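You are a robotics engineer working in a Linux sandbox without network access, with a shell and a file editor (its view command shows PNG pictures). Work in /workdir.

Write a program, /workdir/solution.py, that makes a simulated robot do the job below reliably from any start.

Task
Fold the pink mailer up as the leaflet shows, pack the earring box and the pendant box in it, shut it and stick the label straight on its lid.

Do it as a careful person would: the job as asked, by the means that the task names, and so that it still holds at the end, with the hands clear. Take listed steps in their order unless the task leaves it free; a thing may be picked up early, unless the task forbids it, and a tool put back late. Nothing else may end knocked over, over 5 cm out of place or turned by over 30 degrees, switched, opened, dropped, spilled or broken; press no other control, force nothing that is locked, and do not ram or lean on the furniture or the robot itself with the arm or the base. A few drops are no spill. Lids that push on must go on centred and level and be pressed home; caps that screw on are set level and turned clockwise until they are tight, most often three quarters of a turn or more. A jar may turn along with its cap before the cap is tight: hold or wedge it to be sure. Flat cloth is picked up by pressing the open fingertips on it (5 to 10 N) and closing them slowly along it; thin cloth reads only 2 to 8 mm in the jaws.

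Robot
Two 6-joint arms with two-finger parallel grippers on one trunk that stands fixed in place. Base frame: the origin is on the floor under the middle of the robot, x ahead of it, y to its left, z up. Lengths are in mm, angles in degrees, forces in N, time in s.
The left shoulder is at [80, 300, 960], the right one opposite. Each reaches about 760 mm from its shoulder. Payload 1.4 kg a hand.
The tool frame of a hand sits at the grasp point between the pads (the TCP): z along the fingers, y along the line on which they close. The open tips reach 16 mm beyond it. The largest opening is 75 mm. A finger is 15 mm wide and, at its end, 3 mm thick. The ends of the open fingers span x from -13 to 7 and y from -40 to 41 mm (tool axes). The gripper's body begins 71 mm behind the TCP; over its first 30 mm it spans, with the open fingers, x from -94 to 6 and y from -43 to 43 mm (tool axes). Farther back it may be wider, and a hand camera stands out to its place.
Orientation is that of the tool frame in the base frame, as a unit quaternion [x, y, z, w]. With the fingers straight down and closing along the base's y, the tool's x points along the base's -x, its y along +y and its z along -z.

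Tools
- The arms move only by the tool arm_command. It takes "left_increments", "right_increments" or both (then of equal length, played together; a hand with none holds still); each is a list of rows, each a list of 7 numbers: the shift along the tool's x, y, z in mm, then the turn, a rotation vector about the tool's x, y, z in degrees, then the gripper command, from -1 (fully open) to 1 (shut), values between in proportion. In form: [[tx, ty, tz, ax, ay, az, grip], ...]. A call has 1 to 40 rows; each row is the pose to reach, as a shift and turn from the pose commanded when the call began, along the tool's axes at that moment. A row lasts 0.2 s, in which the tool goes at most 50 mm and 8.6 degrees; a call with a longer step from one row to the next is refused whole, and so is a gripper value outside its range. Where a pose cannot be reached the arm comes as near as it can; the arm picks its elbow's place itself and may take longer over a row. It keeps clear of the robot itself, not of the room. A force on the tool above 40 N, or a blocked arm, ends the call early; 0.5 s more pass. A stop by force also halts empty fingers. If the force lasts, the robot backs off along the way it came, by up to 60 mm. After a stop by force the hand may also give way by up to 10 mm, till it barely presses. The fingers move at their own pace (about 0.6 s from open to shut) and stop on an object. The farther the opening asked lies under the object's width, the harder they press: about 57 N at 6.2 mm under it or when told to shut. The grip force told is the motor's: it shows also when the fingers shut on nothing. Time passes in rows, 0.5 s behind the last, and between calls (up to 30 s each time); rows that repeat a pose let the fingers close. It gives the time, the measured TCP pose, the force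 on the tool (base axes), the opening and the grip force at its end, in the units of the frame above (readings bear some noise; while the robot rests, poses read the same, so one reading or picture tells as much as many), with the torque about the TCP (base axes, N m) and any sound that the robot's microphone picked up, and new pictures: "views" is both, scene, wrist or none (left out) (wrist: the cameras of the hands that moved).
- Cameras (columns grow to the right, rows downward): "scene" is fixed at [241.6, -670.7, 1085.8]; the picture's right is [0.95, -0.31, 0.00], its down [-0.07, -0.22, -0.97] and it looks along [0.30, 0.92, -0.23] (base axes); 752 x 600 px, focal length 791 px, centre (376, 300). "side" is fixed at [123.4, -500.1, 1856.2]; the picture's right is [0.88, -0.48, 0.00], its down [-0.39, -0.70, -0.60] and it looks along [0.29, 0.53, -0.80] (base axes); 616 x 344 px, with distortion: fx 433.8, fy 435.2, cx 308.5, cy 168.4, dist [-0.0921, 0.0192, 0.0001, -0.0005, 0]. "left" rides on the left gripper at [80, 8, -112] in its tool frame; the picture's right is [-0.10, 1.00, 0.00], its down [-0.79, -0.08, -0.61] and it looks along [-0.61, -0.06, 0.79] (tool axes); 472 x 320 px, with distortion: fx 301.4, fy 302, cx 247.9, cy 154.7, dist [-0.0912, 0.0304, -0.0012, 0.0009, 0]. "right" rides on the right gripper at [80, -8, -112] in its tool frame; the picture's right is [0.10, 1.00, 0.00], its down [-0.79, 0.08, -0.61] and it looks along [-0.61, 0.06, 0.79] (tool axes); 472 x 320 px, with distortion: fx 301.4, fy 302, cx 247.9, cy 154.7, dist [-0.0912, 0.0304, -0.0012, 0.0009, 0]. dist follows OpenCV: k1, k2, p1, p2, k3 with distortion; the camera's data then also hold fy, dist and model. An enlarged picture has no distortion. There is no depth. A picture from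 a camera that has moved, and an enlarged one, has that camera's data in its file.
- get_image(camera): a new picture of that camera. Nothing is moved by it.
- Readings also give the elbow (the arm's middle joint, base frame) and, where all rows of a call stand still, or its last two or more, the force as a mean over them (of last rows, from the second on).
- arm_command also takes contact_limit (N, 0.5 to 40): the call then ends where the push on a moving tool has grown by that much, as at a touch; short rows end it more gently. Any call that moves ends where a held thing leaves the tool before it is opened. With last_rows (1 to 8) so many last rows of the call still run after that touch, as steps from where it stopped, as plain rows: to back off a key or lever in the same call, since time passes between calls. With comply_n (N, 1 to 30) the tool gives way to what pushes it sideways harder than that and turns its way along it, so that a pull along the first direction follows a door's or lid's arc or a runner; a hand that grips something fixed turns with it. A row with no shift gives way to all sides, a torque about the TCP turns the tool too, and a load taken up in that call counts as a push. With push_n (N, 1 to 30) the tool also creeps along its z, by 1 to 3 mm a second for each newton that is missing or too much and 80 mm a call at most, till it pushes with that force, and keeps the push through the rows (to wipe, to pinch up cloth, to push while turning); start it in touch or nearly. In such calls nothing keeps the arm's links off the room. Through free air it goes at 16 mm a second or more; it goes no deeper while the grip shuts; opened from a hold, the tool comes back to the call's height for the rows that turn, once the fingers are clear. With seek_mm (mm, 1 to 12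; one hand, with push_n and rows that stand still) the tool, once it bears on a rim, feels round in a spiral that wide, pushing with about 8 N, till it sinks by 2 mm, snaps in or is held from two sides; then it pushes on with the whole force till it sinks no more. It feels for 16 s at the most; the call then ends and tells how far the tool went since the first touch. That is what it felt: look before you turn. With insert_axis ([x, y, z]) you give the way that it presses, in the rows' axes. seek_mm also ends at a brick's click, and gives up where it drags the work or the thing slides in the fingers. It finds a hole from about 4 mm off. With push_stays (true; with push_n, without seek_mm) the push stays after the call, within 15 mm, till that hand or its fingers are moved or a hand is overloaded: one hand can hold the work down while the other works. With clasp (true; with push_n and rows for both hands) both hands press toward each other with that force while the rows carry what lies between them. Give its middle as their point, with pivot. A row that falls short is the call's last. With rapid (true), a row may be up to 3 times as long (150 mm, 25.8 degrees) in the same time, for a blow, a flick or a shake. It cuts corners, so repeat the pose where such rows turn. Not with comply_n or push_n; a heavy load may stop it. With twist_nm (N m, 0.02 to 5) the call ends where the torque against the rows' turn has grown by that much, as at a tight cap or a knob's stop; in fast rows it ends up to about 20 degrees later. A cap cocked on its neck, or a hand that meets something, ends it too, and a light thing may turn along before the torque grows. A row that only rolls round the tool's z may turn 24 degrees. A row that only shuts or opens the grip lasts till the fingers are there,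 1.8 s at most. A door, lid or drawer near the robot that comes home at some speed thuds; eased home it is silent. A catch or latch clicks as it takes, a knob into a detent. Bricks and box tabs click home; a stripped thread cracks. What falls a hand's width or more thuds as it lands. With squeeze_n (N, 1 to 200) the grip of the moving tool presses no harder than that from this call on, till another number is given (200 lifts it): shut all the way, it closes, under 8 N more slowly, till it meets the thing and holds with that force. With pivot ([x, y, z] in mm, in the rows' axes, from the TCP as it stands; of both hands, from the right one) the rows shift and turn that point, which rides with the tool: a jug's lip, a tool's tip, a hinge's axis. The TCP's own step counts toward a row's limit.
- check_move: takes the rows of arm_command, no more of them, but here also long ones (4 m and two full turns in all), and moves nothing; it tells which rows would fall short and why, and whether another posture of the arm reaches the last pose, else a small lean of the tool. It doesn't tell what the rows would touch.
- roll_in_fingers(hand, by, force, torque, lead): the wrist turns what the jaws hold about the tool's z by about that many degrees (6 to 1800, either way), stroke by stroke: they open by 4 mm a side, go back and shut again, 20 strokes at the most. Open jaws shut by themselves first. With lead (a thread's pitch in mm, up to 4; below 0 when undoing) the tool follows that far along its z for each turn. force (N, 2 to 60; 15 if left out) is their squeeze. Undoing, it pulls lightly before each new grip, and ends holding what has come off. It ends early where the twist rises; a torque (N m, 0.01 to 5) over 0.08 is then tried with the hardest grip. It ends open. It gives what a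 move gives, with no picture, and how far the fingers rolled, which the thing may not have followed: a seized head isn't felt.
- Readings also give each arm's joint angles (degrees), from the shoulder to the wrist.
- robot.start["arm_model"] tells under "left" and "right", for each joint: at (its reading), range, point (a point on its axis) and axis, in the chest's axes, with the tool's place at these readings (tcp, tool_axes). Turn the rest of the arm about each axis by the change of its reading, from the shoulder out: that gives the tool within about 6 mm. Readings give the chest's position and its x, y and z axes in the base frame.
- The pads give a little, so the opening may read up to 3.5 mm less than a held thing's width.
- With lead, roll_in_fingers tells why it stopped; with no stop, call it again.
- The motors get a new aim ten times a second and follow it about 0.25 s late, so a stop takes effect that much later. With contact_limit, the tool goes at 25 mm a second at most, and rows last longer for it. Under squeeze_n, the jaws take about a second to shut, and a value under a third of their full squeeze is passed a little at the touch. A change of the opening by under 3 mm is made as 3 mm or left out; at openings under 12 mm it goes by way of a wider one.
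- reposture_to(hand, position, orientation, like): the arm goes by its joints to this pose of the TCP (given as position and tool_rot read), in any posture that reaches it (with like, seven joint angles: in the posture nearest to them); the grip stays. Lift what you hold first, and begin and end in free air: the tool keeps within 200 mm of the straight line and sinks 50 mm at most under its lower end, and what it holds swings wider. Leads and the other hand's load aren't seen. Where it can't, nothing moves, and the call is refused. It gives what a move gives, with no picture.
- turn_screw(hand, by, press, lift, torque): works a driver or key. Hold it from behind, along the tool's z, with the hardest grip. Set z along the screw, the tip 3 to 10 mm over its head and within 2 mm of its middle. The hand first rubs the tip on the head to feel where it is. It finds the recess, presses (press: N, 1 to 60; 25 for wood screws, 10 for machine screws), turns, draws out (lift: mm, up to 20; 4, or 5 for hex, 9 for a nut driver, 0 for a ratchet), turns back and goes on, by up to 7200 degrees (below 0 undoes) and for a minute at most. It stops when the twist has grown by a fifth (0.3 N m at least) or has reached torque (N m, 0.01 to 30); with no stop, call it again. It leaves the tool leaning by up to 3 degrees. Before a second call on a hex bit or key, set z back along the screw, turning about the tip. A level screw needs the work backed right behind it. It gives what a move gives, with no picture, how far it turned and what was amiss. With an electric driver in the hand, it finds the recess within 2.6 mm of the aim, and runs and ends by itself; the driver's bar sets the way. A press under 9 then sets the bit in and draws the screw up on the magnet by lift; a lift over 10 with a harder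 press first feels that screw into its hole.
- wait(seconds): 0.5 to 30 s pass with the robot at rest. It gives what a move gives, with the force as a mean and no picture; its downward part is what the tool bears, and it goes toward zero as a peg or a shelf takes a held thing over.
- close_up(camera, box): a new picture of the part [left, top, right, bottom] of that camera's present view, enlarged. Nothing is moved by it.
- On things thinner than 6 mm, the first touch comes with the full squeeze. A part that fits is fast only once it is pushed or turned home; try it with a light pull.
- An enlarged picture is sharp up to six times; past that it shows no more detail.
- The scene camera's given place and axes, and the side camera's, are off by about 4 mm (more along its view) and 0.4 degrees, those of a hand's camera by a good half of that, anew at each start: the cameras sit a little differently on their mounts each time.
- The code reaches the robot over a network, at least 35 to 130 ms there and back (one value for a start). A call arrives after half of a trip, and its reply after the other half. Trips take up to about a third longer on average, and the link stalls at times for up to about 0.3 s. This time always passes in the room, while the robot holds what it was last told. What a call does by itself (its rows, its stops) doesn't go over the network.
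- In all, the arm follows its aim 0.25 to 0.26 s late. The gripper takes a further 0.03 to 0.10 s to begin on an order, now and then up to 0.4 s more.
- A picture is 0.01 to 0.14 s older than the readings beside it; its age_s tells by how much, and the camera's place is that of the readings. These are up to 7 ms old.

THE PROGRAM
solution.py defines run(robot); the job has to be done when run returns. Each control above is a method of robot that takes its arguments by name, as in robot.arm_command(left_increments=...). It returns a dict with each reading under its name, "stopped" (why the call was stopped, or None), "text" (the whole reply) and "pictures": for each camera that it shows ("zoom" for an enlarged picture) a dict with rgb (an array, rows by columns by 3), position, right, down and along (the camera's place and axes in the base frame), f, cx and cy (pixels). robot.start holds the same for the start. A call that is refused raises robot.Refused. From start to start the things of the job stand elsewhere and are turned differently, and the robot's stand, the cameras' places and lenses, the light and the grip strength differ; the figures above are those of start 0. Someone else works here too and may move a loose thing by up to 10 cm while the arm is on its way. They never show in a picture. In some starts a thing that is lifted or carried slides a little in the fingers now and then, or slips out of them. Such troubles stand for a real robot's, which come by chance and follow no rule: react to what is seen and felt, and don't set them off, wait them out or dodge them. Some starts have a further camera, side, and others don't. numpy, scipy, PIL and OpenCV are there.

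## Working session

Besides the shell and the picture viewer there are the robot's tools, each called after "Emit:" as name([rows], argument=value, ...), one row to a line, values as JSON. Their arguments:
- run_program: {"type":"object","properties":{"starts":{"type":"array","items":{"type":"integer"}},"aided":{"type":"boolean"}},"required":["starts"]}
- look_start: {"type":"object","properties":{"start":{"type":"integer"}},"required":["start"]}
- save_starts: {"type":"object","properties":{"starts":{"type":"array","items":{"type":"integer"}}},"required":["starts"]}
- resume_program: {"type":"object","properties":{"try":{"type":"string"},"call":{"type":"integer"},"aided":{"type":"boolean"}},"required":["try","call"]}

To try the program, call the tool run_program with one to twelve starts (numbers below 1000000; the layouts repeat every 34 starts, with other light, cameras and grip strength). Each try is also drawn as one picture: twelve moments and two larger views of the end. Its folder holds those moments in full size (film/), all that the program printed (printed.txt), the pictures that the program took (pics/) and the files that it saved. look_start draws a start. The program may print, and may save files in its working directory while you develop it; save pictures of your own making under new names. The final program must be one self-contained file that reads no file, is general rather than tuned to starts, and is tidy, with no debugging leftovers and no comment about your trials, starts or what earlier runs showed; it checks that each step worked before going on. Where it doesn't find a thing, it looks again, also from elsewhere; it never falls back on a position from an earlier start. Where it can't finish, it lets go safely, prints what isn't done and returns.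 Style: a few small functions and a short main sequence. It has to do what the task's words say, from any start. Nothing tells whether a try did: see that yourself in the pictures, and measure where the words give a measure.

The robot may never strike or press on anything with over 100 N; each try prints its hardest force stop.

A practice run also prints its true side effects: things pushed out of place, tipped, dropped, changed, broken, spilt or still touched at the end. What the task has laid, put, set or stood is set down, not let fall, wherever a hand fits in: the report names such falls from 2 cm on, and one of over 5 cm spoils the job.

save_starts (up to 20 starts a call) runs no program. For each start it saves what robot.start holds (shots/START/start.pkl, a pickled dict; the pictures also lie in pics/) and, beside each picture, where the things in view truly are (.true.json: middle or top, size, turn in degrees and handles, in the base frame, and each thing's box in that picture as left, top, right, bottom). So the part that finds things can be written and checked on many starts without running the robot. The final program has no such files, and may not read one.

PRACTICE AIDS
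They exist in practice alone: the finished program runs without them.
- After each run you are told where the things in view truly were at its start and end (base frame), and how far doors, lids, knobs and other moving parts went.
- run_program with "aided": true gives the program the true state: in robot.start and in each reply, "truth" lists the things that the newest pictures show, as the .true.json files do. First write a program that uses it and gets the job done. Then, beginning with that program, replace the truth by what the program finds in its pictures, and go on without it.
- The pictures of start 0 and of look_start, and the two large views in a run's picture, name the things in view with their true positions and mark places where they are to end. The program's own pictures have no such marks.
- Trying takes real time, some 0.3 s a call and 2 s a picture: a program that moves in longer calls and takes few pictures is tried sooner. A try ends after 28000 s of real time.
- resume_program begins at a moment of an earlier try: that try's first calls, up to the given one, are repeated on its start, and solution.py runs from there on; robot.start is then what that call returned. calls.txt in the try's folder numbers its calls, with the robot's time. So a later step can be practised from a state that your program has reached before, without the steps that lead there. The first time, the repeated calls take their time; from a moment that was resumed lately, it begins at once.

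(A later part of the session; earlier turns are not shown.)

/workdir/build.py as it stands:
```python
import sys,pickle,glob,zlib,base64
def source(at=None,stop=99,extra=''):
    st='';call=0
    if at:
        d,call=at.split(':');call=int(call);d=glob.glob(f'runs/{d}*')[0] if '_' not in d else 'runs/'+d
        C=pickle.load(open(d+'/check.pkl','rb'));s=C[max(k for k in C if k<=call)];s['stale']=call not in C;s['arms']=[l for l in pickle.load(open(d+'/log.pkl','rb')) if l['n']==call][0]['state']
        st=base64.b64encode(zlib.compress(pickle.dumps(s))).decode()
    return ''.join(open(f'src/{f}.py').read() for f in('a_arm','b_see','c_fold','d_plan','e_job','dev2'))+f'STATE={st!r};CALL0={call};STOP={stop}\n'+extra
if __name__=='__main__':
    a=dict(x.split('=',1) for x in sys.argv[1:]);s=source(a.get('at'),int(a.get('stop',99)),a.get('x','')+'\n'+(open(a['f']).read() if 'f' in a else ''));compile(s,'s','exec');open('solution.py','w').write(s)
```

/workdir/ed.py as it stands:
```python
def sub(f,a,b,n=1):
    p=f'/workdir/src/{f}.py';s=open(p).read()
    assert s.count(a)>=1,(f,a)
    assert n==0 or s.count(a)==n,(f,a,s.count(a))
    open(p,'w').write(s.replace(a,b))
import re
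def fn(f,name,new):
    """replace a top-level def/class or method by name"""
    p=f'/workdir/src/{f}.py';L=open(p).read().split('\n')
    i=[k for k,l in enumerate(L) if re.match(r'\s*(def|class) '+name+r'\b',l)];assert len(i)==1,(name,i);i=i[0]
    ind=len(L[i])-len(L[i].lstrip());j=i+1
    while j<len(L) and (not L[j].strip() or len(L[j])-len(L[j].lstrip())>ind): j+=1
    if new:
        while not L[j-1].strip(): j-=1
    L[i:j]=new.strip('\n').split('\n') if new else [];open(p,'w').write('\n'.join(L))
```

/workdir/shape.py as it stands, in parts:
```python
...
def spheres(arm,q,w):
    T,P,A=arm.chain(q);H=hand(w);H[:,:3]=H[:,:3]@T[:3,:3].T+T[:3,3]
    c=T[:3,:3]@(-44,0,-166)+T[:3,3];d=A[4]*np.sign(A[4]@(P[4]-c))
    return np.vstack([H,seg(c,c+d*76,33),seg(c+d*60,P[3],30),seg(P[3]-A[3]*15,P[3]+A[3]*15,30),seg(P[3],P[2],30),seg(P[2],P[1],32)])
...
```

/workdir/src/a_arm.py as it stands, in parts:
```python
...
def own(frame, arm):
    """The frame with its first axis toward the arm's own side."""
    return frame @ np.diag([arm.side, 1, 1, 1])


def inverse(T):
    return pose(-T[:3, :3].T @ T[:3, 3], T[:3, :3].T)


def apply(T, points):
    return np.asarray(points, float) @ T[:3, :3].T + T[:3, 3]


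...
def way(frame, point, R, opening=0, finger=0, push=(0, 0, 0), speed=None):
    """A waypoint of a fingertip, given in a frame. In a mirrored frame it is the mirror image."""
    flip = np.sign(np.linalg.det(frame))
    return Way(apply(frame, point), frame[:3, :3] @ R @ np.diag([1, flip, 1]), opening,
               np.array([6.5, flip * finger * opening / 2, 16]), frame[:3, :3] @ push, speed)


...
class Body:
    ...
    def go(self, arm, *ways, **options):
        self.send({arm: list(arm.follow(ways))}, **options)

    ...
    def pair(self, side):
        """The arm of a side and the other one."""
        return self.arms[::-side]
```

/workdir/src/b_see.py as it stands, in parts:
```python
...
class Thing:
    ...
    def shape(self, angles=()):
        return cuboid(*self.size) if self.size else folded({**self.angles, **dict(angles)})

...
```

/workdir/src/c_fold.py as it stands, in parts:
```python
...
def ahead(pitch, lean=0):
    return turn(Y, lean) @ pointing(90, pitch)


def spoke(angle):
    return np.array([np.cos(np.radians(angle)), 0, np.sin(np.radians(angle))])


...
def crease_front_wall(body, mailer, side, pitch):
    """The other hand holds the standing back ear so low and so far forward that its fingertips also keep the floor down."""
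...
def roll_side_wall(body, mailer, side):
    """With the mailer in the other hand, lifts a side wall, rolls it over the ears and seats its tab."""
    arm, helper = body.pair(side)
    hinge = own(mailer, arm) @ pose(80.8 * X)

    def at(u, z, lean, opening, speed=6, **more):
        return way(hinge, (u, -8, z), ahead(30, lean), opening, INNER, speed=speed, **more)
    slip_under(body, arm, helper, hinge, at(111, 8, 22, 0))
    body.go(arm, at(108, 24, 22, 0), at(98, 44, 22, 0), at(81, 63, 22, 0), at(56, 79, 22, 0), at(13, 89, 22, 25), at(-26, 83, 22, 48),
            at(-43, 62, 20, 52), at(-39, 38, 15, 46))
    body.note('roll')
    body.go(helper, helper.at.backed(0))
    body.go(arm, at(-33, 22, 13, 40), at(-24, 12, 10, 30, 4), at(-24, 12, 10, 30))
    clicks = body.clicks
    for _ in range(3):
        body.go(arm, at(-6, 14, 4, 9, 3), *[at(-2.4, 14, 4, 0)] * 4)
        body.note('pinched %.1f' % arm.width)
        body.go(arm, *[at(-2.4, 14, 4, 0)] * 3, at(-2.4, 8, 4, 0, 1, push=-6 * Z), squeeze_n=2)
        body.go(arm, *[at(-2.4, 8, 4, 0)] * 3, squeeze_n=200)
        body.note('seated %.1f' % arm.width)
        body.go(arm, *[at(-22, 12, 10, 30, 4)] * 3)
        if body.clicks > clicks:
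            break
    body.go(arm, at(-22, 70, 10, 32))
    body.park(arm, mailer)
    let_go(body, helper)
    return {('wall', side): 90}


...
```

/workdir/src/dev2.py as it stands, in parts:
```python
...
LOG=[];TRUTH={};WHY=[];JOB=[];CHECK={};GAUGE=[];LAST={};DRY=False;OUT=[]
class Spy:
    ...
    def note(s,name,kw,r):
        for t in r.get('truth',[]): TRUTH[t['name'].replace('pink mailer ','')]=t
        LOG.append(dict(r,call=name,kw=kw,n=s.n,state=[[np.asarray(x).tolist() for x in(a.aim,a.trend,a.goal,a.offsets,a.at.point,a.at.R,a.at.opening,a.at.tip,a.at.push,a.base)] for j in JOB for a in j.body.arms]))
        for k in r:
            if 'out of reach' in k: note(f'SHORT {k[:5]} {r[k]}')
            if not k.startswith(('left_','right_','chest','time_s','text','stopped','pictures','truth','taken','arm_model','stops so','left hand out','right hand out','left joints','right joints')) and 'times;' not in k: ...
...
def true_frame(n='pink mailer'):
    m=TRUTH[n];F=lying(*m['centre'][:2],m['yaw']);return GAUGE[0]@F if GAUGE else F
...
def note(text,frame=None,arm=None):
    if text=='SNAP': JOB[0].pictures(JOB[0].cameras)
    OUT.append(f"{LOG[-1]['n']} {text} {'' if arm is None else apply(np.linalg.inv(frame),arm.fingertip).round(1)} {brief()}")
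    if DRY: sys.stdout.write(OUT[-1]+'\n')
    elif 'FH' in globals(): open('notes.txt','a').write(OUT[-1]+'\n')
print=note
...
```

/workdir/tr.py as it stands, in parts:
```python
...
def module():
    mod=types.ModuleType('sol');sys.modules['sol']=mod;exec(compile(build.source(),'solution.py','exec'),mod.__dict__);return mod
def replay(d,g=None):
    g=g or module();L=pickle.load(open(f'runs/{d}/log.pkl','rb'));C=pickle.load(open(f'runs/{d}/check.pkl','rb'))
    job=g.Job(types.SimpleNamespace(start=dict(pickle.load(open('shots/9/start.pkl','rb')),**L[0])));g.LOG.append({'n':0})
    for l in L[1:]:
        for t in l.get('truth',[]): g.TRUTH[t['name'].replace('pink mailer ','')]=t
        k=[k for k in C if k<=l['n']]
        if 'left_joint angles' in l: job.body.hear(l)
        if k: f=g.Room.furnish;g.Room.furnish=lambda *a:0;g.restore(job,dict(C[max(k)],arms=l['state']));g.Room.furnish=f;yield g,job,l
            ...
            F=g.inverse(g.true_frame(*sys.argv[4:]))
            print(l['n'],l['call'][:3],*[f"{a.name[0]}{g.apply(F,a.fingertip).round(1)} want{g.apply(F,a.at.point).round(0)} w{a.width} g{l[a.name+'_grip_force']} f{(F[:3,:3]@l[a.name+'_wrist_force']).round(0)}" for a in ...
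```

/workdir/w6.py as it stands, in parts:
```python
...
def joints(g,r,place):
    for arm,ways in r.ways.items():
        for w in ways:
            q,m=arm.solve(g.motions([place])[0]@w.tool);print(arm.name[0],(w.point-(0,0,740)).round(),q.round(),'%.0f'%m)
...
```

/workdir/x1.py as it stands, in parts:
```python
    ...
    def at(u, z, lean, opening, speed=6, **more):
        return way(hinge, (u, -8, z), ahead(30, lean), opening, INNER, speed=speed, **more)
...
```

```bash
cd /workdir && cat runs/095*/notes.txt; python tr.py 092_start12 108 118; python tr.py 092_start23 100 109; grep -h -A3 " held" runs/092*/notes.txt | grep -v "^--" | cut -d' ' -f2- | sed 's/  */ /g' | tr '\n' ' ' | sed 's/held/\nheld/g' | cut -c1-170
```

```text
185 go  lO90 lT89 lI90 rFE91 rBE90
191 under [112.   -5.2   9.3] F90 B87 lBE90 rO8 rT4 rI4 M405,12,-90
0 (99, 46, 22, 0) in(108 45) out(108 45) top(56 17) tip(106 51) O17 T10 I9
0 (85, 68, 22, 0) in(94 67) out(94 67) top(52 26) tip(93 72) O27 T11 I11
0 (63, 87, 22, 0) in(71 88) out(71 88) top(44 38) tip(70 94) O41 T13 I12
0 (36, 93, 22, 10) in(43 94) out(52 90) top(28 51) tip(43 110) O61 T8 I7
0 (13, 89, 22, 25) in(20 89) out(44 80) top(15 56) tip(19 117) O75 T6 I5
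0 (-10, 86, 22, 42) in(-2 86) out(37 71) top(-0 58) tip(-13 118) O90 T6 I5
0 (-26, 83, 22, 52) in(-15 82) out(34 64) top(-1 58) tip(-38 107) O90 T26 I13
0 (-43, 62, 20, 56) in(-38 64) out(15 45) top(-0 58) tip(-62 64) O90 T75 I10
0 (-39, 38, 15, 46) in(-39 45) out(5 32) top(1 58) tip(-56 35) O89 T101 I14
108 arm r[75.6 38.8 13.1] want[77. 40. 11.] w25.9 g0.0 f[-0.  0.  3.]  
109 arm r[76.6 37.4  2.9] want[78. 39.  1.] w0.8 g55.0 f[0. 1. 8.]  
110 arm l[ -31.4 -133.5    5.9] want[ -31. -130.    7.] w0.0 g42.4 f[-1.  0.  2.]  
111 arm r[77.1 38.8 28.6] want[77. 36. 28.] w0.8 g54.8 f[ 3. -6.  1.] rBE87 M425,-5,-92 
112 arm l[ -32.1 -110.3    5. ] want[ -32. -106.    7.] w0.0 g42.3 f[-2. -3.  2.]  
113 arm r[77.7 37.5  2.4] want[74. 39.  1.] w0.8 g54.7 f[-2.  3.  9.] F5 rBE95 rO4 
114 arm l[-34.4 -53.2   0.6] want[-26. -25.  16.] w0.0 g42.6 f[-1. -4.  6.] F93 rBE92 rO0 M434,-4,-99 
115 arm l[-34.4 -54.5  -1.3] want[-26. -26.   4.] w0.0 g42.5 f[-6. -9. 23.]  
116 wai  
117 arm l[-22.2 -99.7  59.2] want[-21. -97.  61.] w0.0 g42.6 f[ 2.  4. -3.] F60 
118 arm l[-226.5 -124.9  148.5] want[-226. -125.  150.] w0.0 g42.5 f[ 0.  1. -2.]  
100 arm r[76.6 41.  10. ] want[77. 42. 11.] w24.6 g0.0 f[1. 0. 2.]  
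101 arm r[79.9 40.   2.4] want[80. 41.  1.] w0.9 g50.4 f[ 0. -1.  8.]  
102 arm l[ -28.9 -131.7    6.5] want[ -30. -128.    7.] w0.0 g37.6 f[-0.  1.  3.]  
103 arm r[78.3 39.8 29.3] want[80. 38. 28.] w0.9 g50.2 f[ 3. -3. -1.] rBE87 M376,10,-112 
104 arm l[ -28.9 -108.9    6.6] want[ -28. -105.    7.] w0.0 g38.3 f[ 1. -4.  0.]  
105 arm r[79.6 39.6  1.5] want[76. 40.  1.] w0.9 g49.7 f[-0.  1. 17.] F4 rBE94 rO3 M373,8,-113 
106 arm l[ -29.1 -107.3    0.1] want[-24. -33.  16.] w0.0 g38.0 f[-4. -9. 25.] B3 rO0 M393,3,-120 
107 arm l[ -29.2 -109.4   -2.6] want[-23. -34.   4.] w0.0 g38.3 f[ -5. -12.  36.]  
108 wai  
109 arm l[ -16.8 -105.3   59.3] want[ -16. -104.   61.] w0.0 g38.5 f[-1.  4. -1.] F15 

held 0.6 [77.7 39.7 1.6]  under [53.1 -0.9 4.1] F4 B5 lBE94 lO3 M395,5,-89 flat [-28.1 -5.1 7.6] F149 lFE-20 lO0 rFE-20 M404,2,-85 fit pink 529 9 F93 B-0 lFE-36 lBE91 rFE
held thing left the tool; the commanded pose is now the measured one Lid55 Tk172 M277,8,-88 shut Lid60 M278,11,-88 !! heard thud, thud Lid26 Tk96 M271,50,-90 !! heard thu
held 0.8 [76.1 39.5 2.9]  under [53. -1. 3.8] F5 rBE95 rO4 M423,-7,-94 flat [-16.4 -11.3 -1.3] F92 rBE92 rO0 M434,-4,-99 fit pink 429 20 F60 M431,-4,-98 
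held 0.6 [77.2 39.6 2.4]  under [53. -3.2 4. ] F5 rBE96 rO5 M414,-1,-93 flat [-29.4 -5.2 9. ] F150 lFE-25 rFE-25 rBE92 rO0 M422,3,-97 fit pink 566 7 F93 lFE-39 rFE-39 M41
held thing left the tool; the commanded pose is now the measured one Lid22 Tk162 M425,15,-94 shut Lid28 M420,14,-90 astray: 5.8 Lid31 Tk92 M393,-26,-86 now 3.1  
held 0.9 [77.6 40.1 2.3] lBE90 under [55.6 -2.9 2.5] F6 lBE95 lO5 lW4 M459,164,-104 flat [-39.8 1.2 16.6] F153 lFE-35 lBE90 lO0 lW1 rFE-35 M462,162,-103 fit pink 516 2 F9
held 0.9 [77.6 42.3 2.9]  under [54.4 -0.1 5.1] F5 lBE95 lO4 M338,1,-50 flat [-44. 1.1 12.8] F159 lFE-56 lBE92 lO0 rFE-56 M342,2,-47 astray: 5.2 F95 lFE-42 rFE-42 
held 0.6 [79. 38.7 2.5] rBE90 under [54.8 -1.6 4.9] F4 rBE95 rO4 M468,-13,-113 flat [-52.3 -1.6 18.4] F155 lFE-41 rFE-41 rBE92 rO0 M476,-13,-117 fit pink 517 0 F94 
held 1.0 [78.2 41. 1.8] lBE90 under [55.1 -2.1 3.9] F5 lBE94 lO5 M475,113,-92 flat [-41.1 -0.7 15.4] F153 lFE-32 lBE91 lO0 rFE-32 M481,111,-89 fit pink 560 0 F94 lFE-40 r
held 0.6 [78.2 39.2 1.6]  under [53.6 -2.7 4.1] F5 rBE96 rO5 rW3 M396,-22,-91 flat [-41.2 -1.5 11.9] F158 lFE-53 rFE-53 rBE91 rO0 M401,-19,-94 fit pink 515 8 F95 lFE-42 r
held 0.7 [75.8 40. 2.6]  under [54.4 -2.8 4. ] F5 rBE96 rO5 rW3 M385,11,-93 flat [-40.3 1. 11.1] F161 lFE-61 rFE-61 rBE91 rO0 M390,13,-95 fit pink 539 34 F95 lFE-42 rFE-4
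held 0.9 [78. 42.4 0.6] lBE90 M458,42,-115 under [54.1 1.3 5.6] F7 B3 lBE96 lO6 lW3 M462,40,-112 flat [-40.4 -4.2 13.1] F153 lFE-30 lBE91 lO0 rFE-30 M466,34,-108 fit pink
held 0.9 [77. 40.7 2.4]  under [53.8 -0.4 5.6] F4 rBE94 rO3 M373,8,-113 flat [ 30.2 -16.2 -2.6] B3 rO0 M393,3,-120 fit pink 474 3 F15 B0 M391,7,-118 
held 0.9 [78.3 42.1 3.2] rBE90 under [50.5 -1.1 5.5] F18 rBE93 M390,2,-120 flat [-42.2 -1.3 14.1] F156 lFE-45 rFE-45 M397,2,-123 SHORT left row 3 (row 3: the arm would me
held 1.0 [77.2 40.4 1.8] rBE90 under [52.5 -0.9 3.7] F7 rBE96 rO5 M403,17,-77 flat [-45.1 0.2 12.8] F161 lFE-62 rFE-62 rBE91 rO0 M407,21,-79 fit pink 546 8 F95 lFE-42 rFE
```

```bash
cd /workdir && python - <<'EOF'
from ed import *
sub('c_fold',"""    body.go(arm, at(108, 24, 22, 0), at(98, 44, 22, 0), at(81, 63, 22, 0), at(56, 79, 22, 0), at(13, 89, 22, 25), at(-26, 83, 22, 48),
            at(-43, 62, 20, 52), at(-39, 38, 15, 46))
""","""    body.go(arm, at(108, 24, 22, 0), at(98, 45, 22, 0), at(84, 67, 22, 0), at(62, 86, 22, 0), at(35, 92, 22, 10), at(13, 89, 22, 25),
            at(-26, 83, 22, 52), at(-43, 62, 20, 55), at(-39, 38, 15, 46))
""")
EOF
cat shape.py | head -40; python - <<'EOF'
import tr,numpy as np,shape
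for d,N in(('092_start23',range(105,108)),('092_start12',range(113,116)),('092_start14',range(0))):
  for g,job,l in tr.replay(d):
    if l['n'] in N:
        F=g.inverse(g.true_frame());S=[shape.spheres(a,a.links+a.offsets,a.width) for a in job.body.arms]
        D=np.linalg.norm(S[0][:,None,:3]-S[1][None,:,:3],axis=-1)-S[0][:,None,3]-S[1][None,:,3];i,j=np.unravel_index(D.argmin(),D.shape)
        print(l['n'],'gap %.0f'%D.min(),i,j,len(S[0]),g.apply(F,S[0][i,:3]).round(),g.apply(F,S[1][j,:3]).round(),'tilt',g.TRUTH['pink mailer']['tilt'])
        for a in job.body.arms: print('   ',a.name[0],a.joints.round(),'dev',(a.links+a.offsets-a.goal).round(1),(g.apply(F,a.fingertip)-g.apply(F,a.at.point)).round(),l[a.name+'_wrist_force'],l[a.name+'_torque'])
EOF
```

```text
import numpy as np,cv2
from scipy.spatial import cKDTree
def seg(a,b,r,step=12):
    n=int(np.linalg.norm(np.subtract(a,b))/step)+2
    return np.c_[np.linspace(a,b,n),np.full(n,r)]
def hand(w):
    S=[]
    for s in(1,-1):
        for z,x0,t in((14,-5,3),(5,-13,5),(-11,-29,7),(-28,-45,13),(-42,-65,19),(-56,-96,24)):
            S.append(seg((6.5-t/2,s*(w/2+t/2),z),(x0+t/2,s*(w/2+t/2),z),t/2,8))
    global NF;NF=sum(map(len,S))
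    for y in(-31,-10,10,31): S.append(seg((-6,y,-77),(-86,y,-77),12))
    S+=[seg((-44,0,-100),(-44,0,-175),30),seg((0,0,-124),(85,0,-124),7),[[90,0,-122,14]]]
    return np.vstack(S)
def spheres(arm,q,w):
    T,P,A=arm.chain(q);H=hand(w);H[:,:3]=H[:,:3]@T[:3,:3].T+T[:3,3]
    c=T[:3,:3]@(-44,0,-166)+T[:3,3];d=A[4]*np.sign(A[4]@(P[4]-c))
    return np.vstack([H,seg(c,c+d*76,33),seg(c+d*60,P[3],30),seg(P[3]-A[3]*15,P[3]+A[3]*15,30),seg(P[3],P[2],30),seg(P[2],P[1],32)])
def gap(a,b):
    D=np.linalg.norm(a[:,None,:3]-b[:,:3],axis=2)-a[:,None,3]-b[:,3];return D.min()
def platform(a):
    d=np.c_[a[:,0]-162,a[:,2]-860];return (np.linalg.norm(np.maximum(d,0),axis=1)+np.minimum(d.max(1),0)-a[:,3]).min()
if __name__=='__main__':
    from lg import *;from rect import proj
    L=load('019');l=[l for l in L if 'zoom' in l.get('pictures',{})][1];ims=[]
    for p,r in((L[0]['pictures']['side'],L[0]),(dict(L[0]['pictures']['scene'],rgb=cv2.imread(sorted(glob.glob('runs/019*/film/*'))[11])[...,::-1]),L[-2])):
        im=p['rgb'][...,::-1].copy();print(im.shape)
        for h,o in(('right',[0.62,0.19,-0.3,0.36,1.87,-2.42]),('left',[1.22,-1.65,2.79,-3.69,1.26,-0.47])):
            a=G['Arm'](h,L[0]);a.read(r);S=spheres(a,a.joints+o,a.width)
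            for s,u in zip(S[::2],proj(p,S[::2,:3])):
                z=(s[:3]-p['position'])@p['along']
                if z>50 and abs(u).max()<3000: cv2.circle(im,tuple(u.astype(int)),int(s[3]*p['f']/z),(0,255,0) if h=='right' else (0,0,255))
        ims.append(cv2.resize(im,(600,im.shape[0]*600//im.shape[1])))
    cv2.imwrite('v/a.jpg',np.vstack(ims))
105 gap 56 35 121 189 [  10. -121.  114.] [ 78. -76. 114.] tilt 2
    l [ 38.  20. 145.  -7.  64. -77.] dev [ 0.1 -0.1  0.   1.3 -0.3  0. ] [-0. -6. -1.] [-3.8, 0.5, 1.1] [0.01, -0.06, 0.06]
    r [ 36.  40. 103.  29. 103.  58.] dev [ 0.1  0.3 -0.8  1.8  0.6  0.3] [ 4. -0.  0.] [1.3, -0.5, 17.3] [-0.01, 0.08, -0.04]
106 gap 50 35 121 189 [ 12. -95. 108.] [ 87. -81. 108.] tilt 0
    l [ 34.  28. 128.  13.  63. -80.] dev [-0.6 -1.3  1.3 15.7 -1.   1.6] [ -6. -74. -16.] [-6.0, 7.9, 24.8] [0.25, 0.29, -0.1]
    r [ 35.  40. 103.  28. 105.  60.] dev [-0.2  0.3 -0.7  1.1  3.1  2.6] [ 4. 10.  0.] [2.2, -2.3, 14.1] [0.03, 0.32, -0.43]
107 gap 53 35 121 189 [ 11. -96. 106.] [ 88. -81. 108.] tilt 0
    l [ 33.  28. 128.  13.  62. -79.] dev [-1.  -3.1  1.2 17.7 -1.6  2.2] [ -6. -75.  -7.] [-7.7, 10.8, 36.3] [0.19, 0.32, -0.12]
    r [ 35.  40. 103.  28. 105.  60.] dev [-0.3  0.3 -0.6  1.1  3.1  2.6] [ 5. 10. -0.] [1.5, -1.2, 14.0] [0.06, 0.31, -0.35]
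113 gap 56 35 121 190 [   9. -123.  112.] [ 78. -79. 114.] tilt 4
    l [ 46.  25. 137. -15.  75. -47.] dev [ 0.2  0.3 -0.2  1.2 -0.4 -0. ] [-1. -5. -3.] [-3.6, 2.2, 1.6] [-0.07, -0.05, 0.05]
    r [29. 48. 87. 31. 98. 30.] dev [-0.1 -0.5  0.6  0.3  0.7  0.5] [ 4. -1.  1.] [3.4, 2.0, 9.2] [0.01, 0.07, -0.03]
114 gap 49 71 121 190 [ 12. -87. 102.] [ 86. -81. 111.] tilt 0
    l [ 37.  32. 123.  -6.  72. -55.] dev [ 0.2  0.3  1.   4.6 -1.5  0.6] [ -8. -28. -16.] [-3.8, 1.3, 5.8] [0.06, 0.12, 0.01]
    r [29. 48. 88. 30. 99. 31.] dev [-0.1 -0.6  0.9 -0.6  1.8  1.9] [4. 3. 1.] [2.8, 0.0, 7.2] [0.0, 0.13, -0.25]
115 gap 49 71 121 190 [ 12. -87. 100.] [ 86. -81. 111.] tilt 0
    l [ 38.  32. 124.  -7.  72. -55.] dev [ 0.1 -1.6  0.9  6.5 -1.5  1.1] [ -8. -28.  -5.] [-7.6, 6.9, 23.3] [0.13, 0.18, -0.03]
    r [29. 48. 88. 30. 99. 31.] dev [-0.1 -0.6  1.  -0.7  1.8  1.9] [4. 3. 1.] [3.7, -0.6, 8.6] [-0.02, 0.16, -0.25]
```

```bash
cd /workdir && grep -c "at(84, 67" src/c_fold.py; cat > x1.py <<'EOF'
def trial(job):
    body,mailer,side=job.body,job.mailer.frame,-1
    arm, helper = body.pair(side)
    def fine(body, arm, hinge, radius, pitch, seconds, effort):
        for a in np.linspace(20,160,13):
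            body.go(arm,way(hinge, radius * spoke(a) - 10 * spoke(max(a, 90)), ahead(pitch, a / 8), speed=4 + a / 40,push=-np.clip(5 - a / 15, 0, 2.5) * spoke(a) + (0.5 + effort * a / 160) * spoke(a + 90)))
            note(f'{a:.0f} want {apply(np.linalg.inv(hinge),arm.at.point).round()} dev {(arm.links+arm.offsets-arm.goal).round(1)} f {(hinge[:3,:3].T@LOG[-1]["left_wrist_force"]).round()}',hinge,arm)
    globals()['crease']=fine
    body.park=lambda *a:0;globals()['let_go']=lambda *a:0
    crease_front_wall(body,mailer,-1,15)
EOF
python build.py at=092_start23:99 f=x1.py
```

```text
1
```

Emit:
resume_program(try="092_start23", call=99, aided=true)

```text
start 23: the program ran to its end; ended at 245 s after 19 calls; force stops 0; side effects: mailer is still touched; mailer right back ear is still touched; mailer right side is still touched; picture: runs/096_start23/film.png
truly, at the start (base frame, mm): pink mailer middle [297.0, -32.0, 741.0], turned -77.0 degrees; earring box middle [383.0, 261.0, 749.0], turned -177.0 degrees; pink mailer inside top [301.0, -31.0, 742.0], turned -77.0 degrees; pendant box middle [493.0, 202.0, 749.0], turned 30.0 degrees; label middle [532.0, -274.0, 802.0], turned -51.0 degrees; pink mailer right outer wall middle [322.0, -139.0, 741.0], turned to -0.0 degrees (shut 90.0, open 0.0); pink mailer right wall top middle [329.0, -169.0, 741.0], turned to -0.0 degrees (shut 90.0, open 0.0); pink mailer right front ear middle [244.0, -148.0, 741.0], turned to -0.0 degrees (shut 90.0, open 0.0); pink mailer right back ear middle [396.0, -112.0, 741.0], turned to 0.0 degrees (shut 90.0, open 0.0); pink mailer left back ear middle [350.0, 84.0, 741.0], turned to 0.0 degrees (shut 90.0, open 0.0); pink mailer right inner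 wall middle [336.0, -199.0, 741.0], turned to -0.0 degrees (shut 90.0, open 0.0); pink mailer left inner wall middle [257.0, 136.0, 741.0], turned to -0.0 degrees (shut 90.0, open 0.0); pink mailer left lid wing middle [431.0, 97.0, 741.0], turned to 0.0 degrees (shut 90.0, open 0.0); pink mailer left wall top middle [264.0, 106.0, 741.0], turned to -0.0 degrees (shut 90.0, open 0.0); pink mailer front wall middle [219.0, -50.0, 741.0], turned to 0.0 degrees (shut 90.0, open 0.0); pink mailer back wall middle [375.0, -13.0, 741.0], turned to -0.0 degrees (shut 90.0, open 0.0)
truly, at the end (base frame, mm): pink mailer middle [377.0, 13.0, 741.0], turned -113.0 degrees; earring box middle [302.0, 321.0, 749.0], turned 148.0 degrees; pink mailer inside top [381.0, 11.0, 742.0], turned -113.0 degrees; pendant box middle [564.0, 266.0, 749.0], turned 30.0 degrees; label middle [532.0, -274.0, 802.0], turned -51.0 degrees; pink mailer right back ear middle [418.0, -90.0, 763.0], turned to 91.6 degrees (shut 90.0, open 0.0); pink mailer right outer wall middle [333.0, -88.0, 741.0], turned to 0.9 degrees (shut 90.0, open 0.0); pink mailer front wall middle [304.0, 44.0, 741.0], turned to 0.2 degrees (shut 90.0, open 0.0); pink mailer right wall top middle [321.0, -117.0, 742.0], turned to 0.7 degrees (shut 90.0, open 0.0); pink mailer left outer wall middle [421.0, 114.0, 741.0], turned to -0.2 degrees (shut 90.0, open 0.0); pink mailer left front ear middle [345.0, 136.0, 742.0], turned to 0.5 degrees (shut 90.0, open 0.0); pink mailer back wall middle [451.0, -19.0, 741.0], turned to 0.2 degrees (shut 90.0, open 0.0); pink mailer right inner wall middle [309.0, -145.0, 743.0], turned to 0.6 degrees (shut 90.0, open 0.0); pink mailer left wall top middle [433.0, 142.0,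 741.0], turned to 0.1 degrees (shut 90.0, open 0.0); pink mailer right lid wing middle [487.0, -137.0, 742.0], turned to 1.4 degrees (shut 90.0, open 0.0); pink mailer left back ear middle [489.0, 74.0, 741.0], turned to 0.4 degrees (shut 90.0, open 0.0)
truly, parts that move: pink mailer right outer wall turns from 90 (shut) to 0 (open) degrees: -0 at the start, -0 to 2.3 on the way, 0.9 at the end; pink mailer right wall top turns from 90 (shut) to 0 (open) degrees: -0 at the start, -0 to 0.8 on the way, 0.7 at the end; pink mailer right front ear turns from 90 (shut) to 0 (open) degrees: -0 at the start, -0 to 0.9 on the way, 0.9 at the end; pink mailer right back ear turns from 90 (shut) to 0 (open) degrees: 0 at the start, 0 to 172 on the way, 91.6 at the end; pink mailer left back ear turns from 90 (shut) to 0 (open) degrees: 0 at the start, 0 to 0.4 on the way, 0.4 at the end; pink mailer right inner wall turns from 90 (shut) to 0 (open) degrees: -0 at the start, -0 to 0.6 on the way, 0.6 at the end; pink mailer left inner wall turns from 90 (shut) to 0 (open) degrees: -0 at the start, -0 to 0.1 on the way, 0.1 at the end; pink mailer left lid wing turns from 90 (shut) to 0 (open) degrees: 0 at the start, 0 to 0 on the way, 0 at the end
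118 160 want [-44.  -0.  16.] dev [-0.1  0.5  0.4  0.6  0.6 -0.3] f [-1. -1.  2.] [-38.5  -4.   10. ]
```

```bash
cd /workdir && cat runs/096*/notes.txt | sed 's/  */ /g'
```

```text
99 go rBE89
101 held 0.9 [78.1 40.5 2.3] M371,12,-112
105 under [53.1 -0.3 5.4] F4 rBE94 M373,8,-113
106 20 want [54. -0. 10.] dev [-0. -0.1 0.1 -0.5 1.1 0.1] f [ 6. -0. 1.] [50.8 -3.1 9.3] 
107 32 want [49. -0. 20.] dev [-0.3 -0.2 -1. -1.8 0.7 -1. ] f [ 0. 1. -2.] [30.5 -0.1 25.7] F0
108 43 want [42. -0. 29.] dev [-0.6 -0. -0.9 -2.6 0.6 -1.1] f [ 0. 0. -2.] [20.7 -0.8 35.1] 
109 55 want [33. -0. 37.] dev [-0.3 0.3 -1. -1.6 0.4 -1. ] f [-1. 1. -3.] [18.1 -0. 40.6] 
110 67 want [23. -0. 43.] dev [-0.1 0.2 -0.7 -1.5 0.3 -0.8] f [ 1. 1. -3.] [10.9 0.8 45.6] 
111 78 want [12. -0. 46.] dev [-0.4 -0.2 -0.8 -1.5 0.2 -1. ] f [ 4. -0. 1.] [-2.9 -0.3 52.4] 
112 90 want [ 0. -0. 47.] dev [-0.3 0.1 -0.6 -2.2 0.3 -0.8] f [ 4. -1. 2.] [-14.9 0.2 52.3] 
113 102 want [-10. -0. 46.] dev [-0.3 0.2 -0.3 -2.5 0.3 -0.8] f [4. 0. 1.] [-22.9 -0.4 49.7] 
114 113 want [-19. -0. 43.] dev [-0.2 0.2 -0.3 -2.1 0.7 -0.6] f [ 4. -1. 1.] [-30.7 -1.3 46.5] 
115 125 want [-27. -0. 39.] dev [-0.4 0.3 -0.3 -2.1 0.8 -0.7] f [ 3. -1. 1.] [-39. -3.5 40.9] 
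116 137 want [-34. -0. 32.] dev [-0.3 0.3 -0.4 -0.6 0.6 -0.7] f [1. 0. 1.] [-40.8 -3. 33.1] 
117 148 want [-40. 0. 25.] dev [-0.3 0.5 0.4 -0.7 0.6 -0.4] f [-0. 1. 2.] [-40. -4.2 20.5] 
118 160 want [-44. -0. 16.] dev [-0.1 0.5 0.4 0.6 0.6 -0.3] f [-1. -1. 2.] [-38.5 -4. 10. ] 
```

```bash
cd /workdir && cat > fw.py <<'EOF'
import sys,tr,re,numpy as np,glob
g=tr.module()
for d in [x[5:] for a in sys.argv[1:] for x in sorted(glob.glob(f'runs/{a}*'))]:
    try: N=[int(l.split()[0]) for l in open(f'runs/{d}/notes.txt') if re.match(r'\d+ held \S+ \[',l)][:1]
    except OSError: continue
    if not N: continue
    o=[]
    for g,job,l in tr.replay(d,g):
        if l['n']==N[0]+1: a=[a for a in job.body.arms if a.name+'_increments' in l['kw']][0]
        if 2<=l['n']-N[0]<=5:
            F=np.linalg.inv(g.own(g.true_frame(),a));t=g.TRUTH['front wall'];m=g.TRUTH['pink mailer'];p=g.apply(F,a.fingertip)
            o.append('F%3.0f z%2.0f t%1.0f (%3.0f %2.0f) f%2.0f'%(t['now'],t['centre'][2]-741,m['tilt'],-51-p[1],p[2],-(F[:3,:3]@l[a.name+'_wrist_force'])[1]))
        if l['n']==N[0]+4: q=a.joints.round()
    print(d[:3],d[9:].ljust(2),a.name[0],' | '.join(o),q)
print(a.low,a.high)
EOF
python fw.py 092 096
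```

```text
092 10 r F  0 z27 t6 ( 83  6) f-1 | F  0 z27 t6 ( 58  7) f 4 | F  4 z12 t4 ( 58  4) f 4 | F141 z18 t0 (-12 12) f 7 [ 51.  24. 140. -19.  81. -39.]
092 12 l F  0 z34 t7 ( 87  6) f 0 | F  0 z33 t6 ( 59  5) f 3 | F  5 z11 t4 ( 59  4) f 4 | F 93 z29 t0 (  2  1) f 4 [ 46.  25. 137. -15.  75. -47.]
092 14 l F  0 z34 t6 ( 86  6) f-1 | F  0 z33 t6 ( 60  4) f 4 | F  5 z12 t5 ( 58  4) f 3 | F140 z18 t0 (-13 13) f 5 [ 46.  25. 138. -14.  78. -43.]
092 15 r F  0 z39 t7 ( 79  7) f 0 | F  0 z37 t6 ( 61  5) f 4 | F  6 z13 t5 ( 60  3) f 3 | F145 z17 t0 (-30 24) f 3 [ 62.  53.  84.   8.  93. -16.]
092 16 r F -0 z35 t7 ( 82  8) f 0 | F -0 z33 t6 ( 60  6) f 4 | F  5 z11 t4 ( 58  5) f 3 | F146 z16 t0 (-31 22) f 4 [ 34.  18. 145.   3.  54. -96.]
092 17 l F  0 z34 t7 ( 85  7) f-0 | F  0 z33 t6 ( 60  5) f 4 | F  4 z 9 t4 ( 59  5) f 5 | F146 z16 t0 (-34 26) f 1 [ 31.  32. 122.   7.  61. -81.]
092 18 r F  0 z32 t7 ( 83  7) f-1 | F  0 z32 t6 ( 59  7) f 3 | F  5 z13 t5 ( 59  4) f 3 | F144 z17 t0 (-27 21) f 6 [ 53.  44. 101.   1.  84. -40.]
092 19 l F  0 z34 t7 ( 84  7) f 0 | F  0 z33 t6 ( 59  5) f 3 | F  5 z12 t5 ( 58  4) f 4 | F145 z16 t0 (-27 20) f 4 [ 51.  26. 137. -15.  79. -41.]
092 21 l F  0 z35 t7 ( 85  7) f-0 | F  0 z33 t6 ( 60  5) f 3 | F  5 z11 t5 ( 59  4) f 4 | F146 z16 t0 (-26 19) f 5 [ 51.  20. 147. -21.  81. -46.]
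092 22 r F  0 z33 t7 ( 85  8) f-1 | F  0 z33 t7 ( 61  7) f 2 | F  7 z17 t6 ( 60  6) f 2 | F145 z17 t0 (-24 20) f 4 [ 55.  37. 113.  -7.  94. -12.]
092 23 l F  0 z34 t6 ( 87  6) f-0 | F  0 z33 t6 ( 58  7) f 4 | F  4 z 7 t2 ( 57  6) f 4 | F  3 z 2 t0 ( 56  0) f 9 [ 38.  20. 145.  -7.  64. -77.]
092 9  l F  1 z32 t6 ( 83  6) f-0 | F  1 z31 t6 ( 59  5) f 2 | F  7 z13 t5 ( 58  4) f 3 | F147 z16 t0 (-30 21) f 5 [ 51.  26. 137. -14.  87. -27.]
096 23 l  [ 51.  26. 137. -14.  87. -27.]
[-148.  -88.   33.  -88.    2. -118.] [173. 118. 175.  88. 178. 118.]
```

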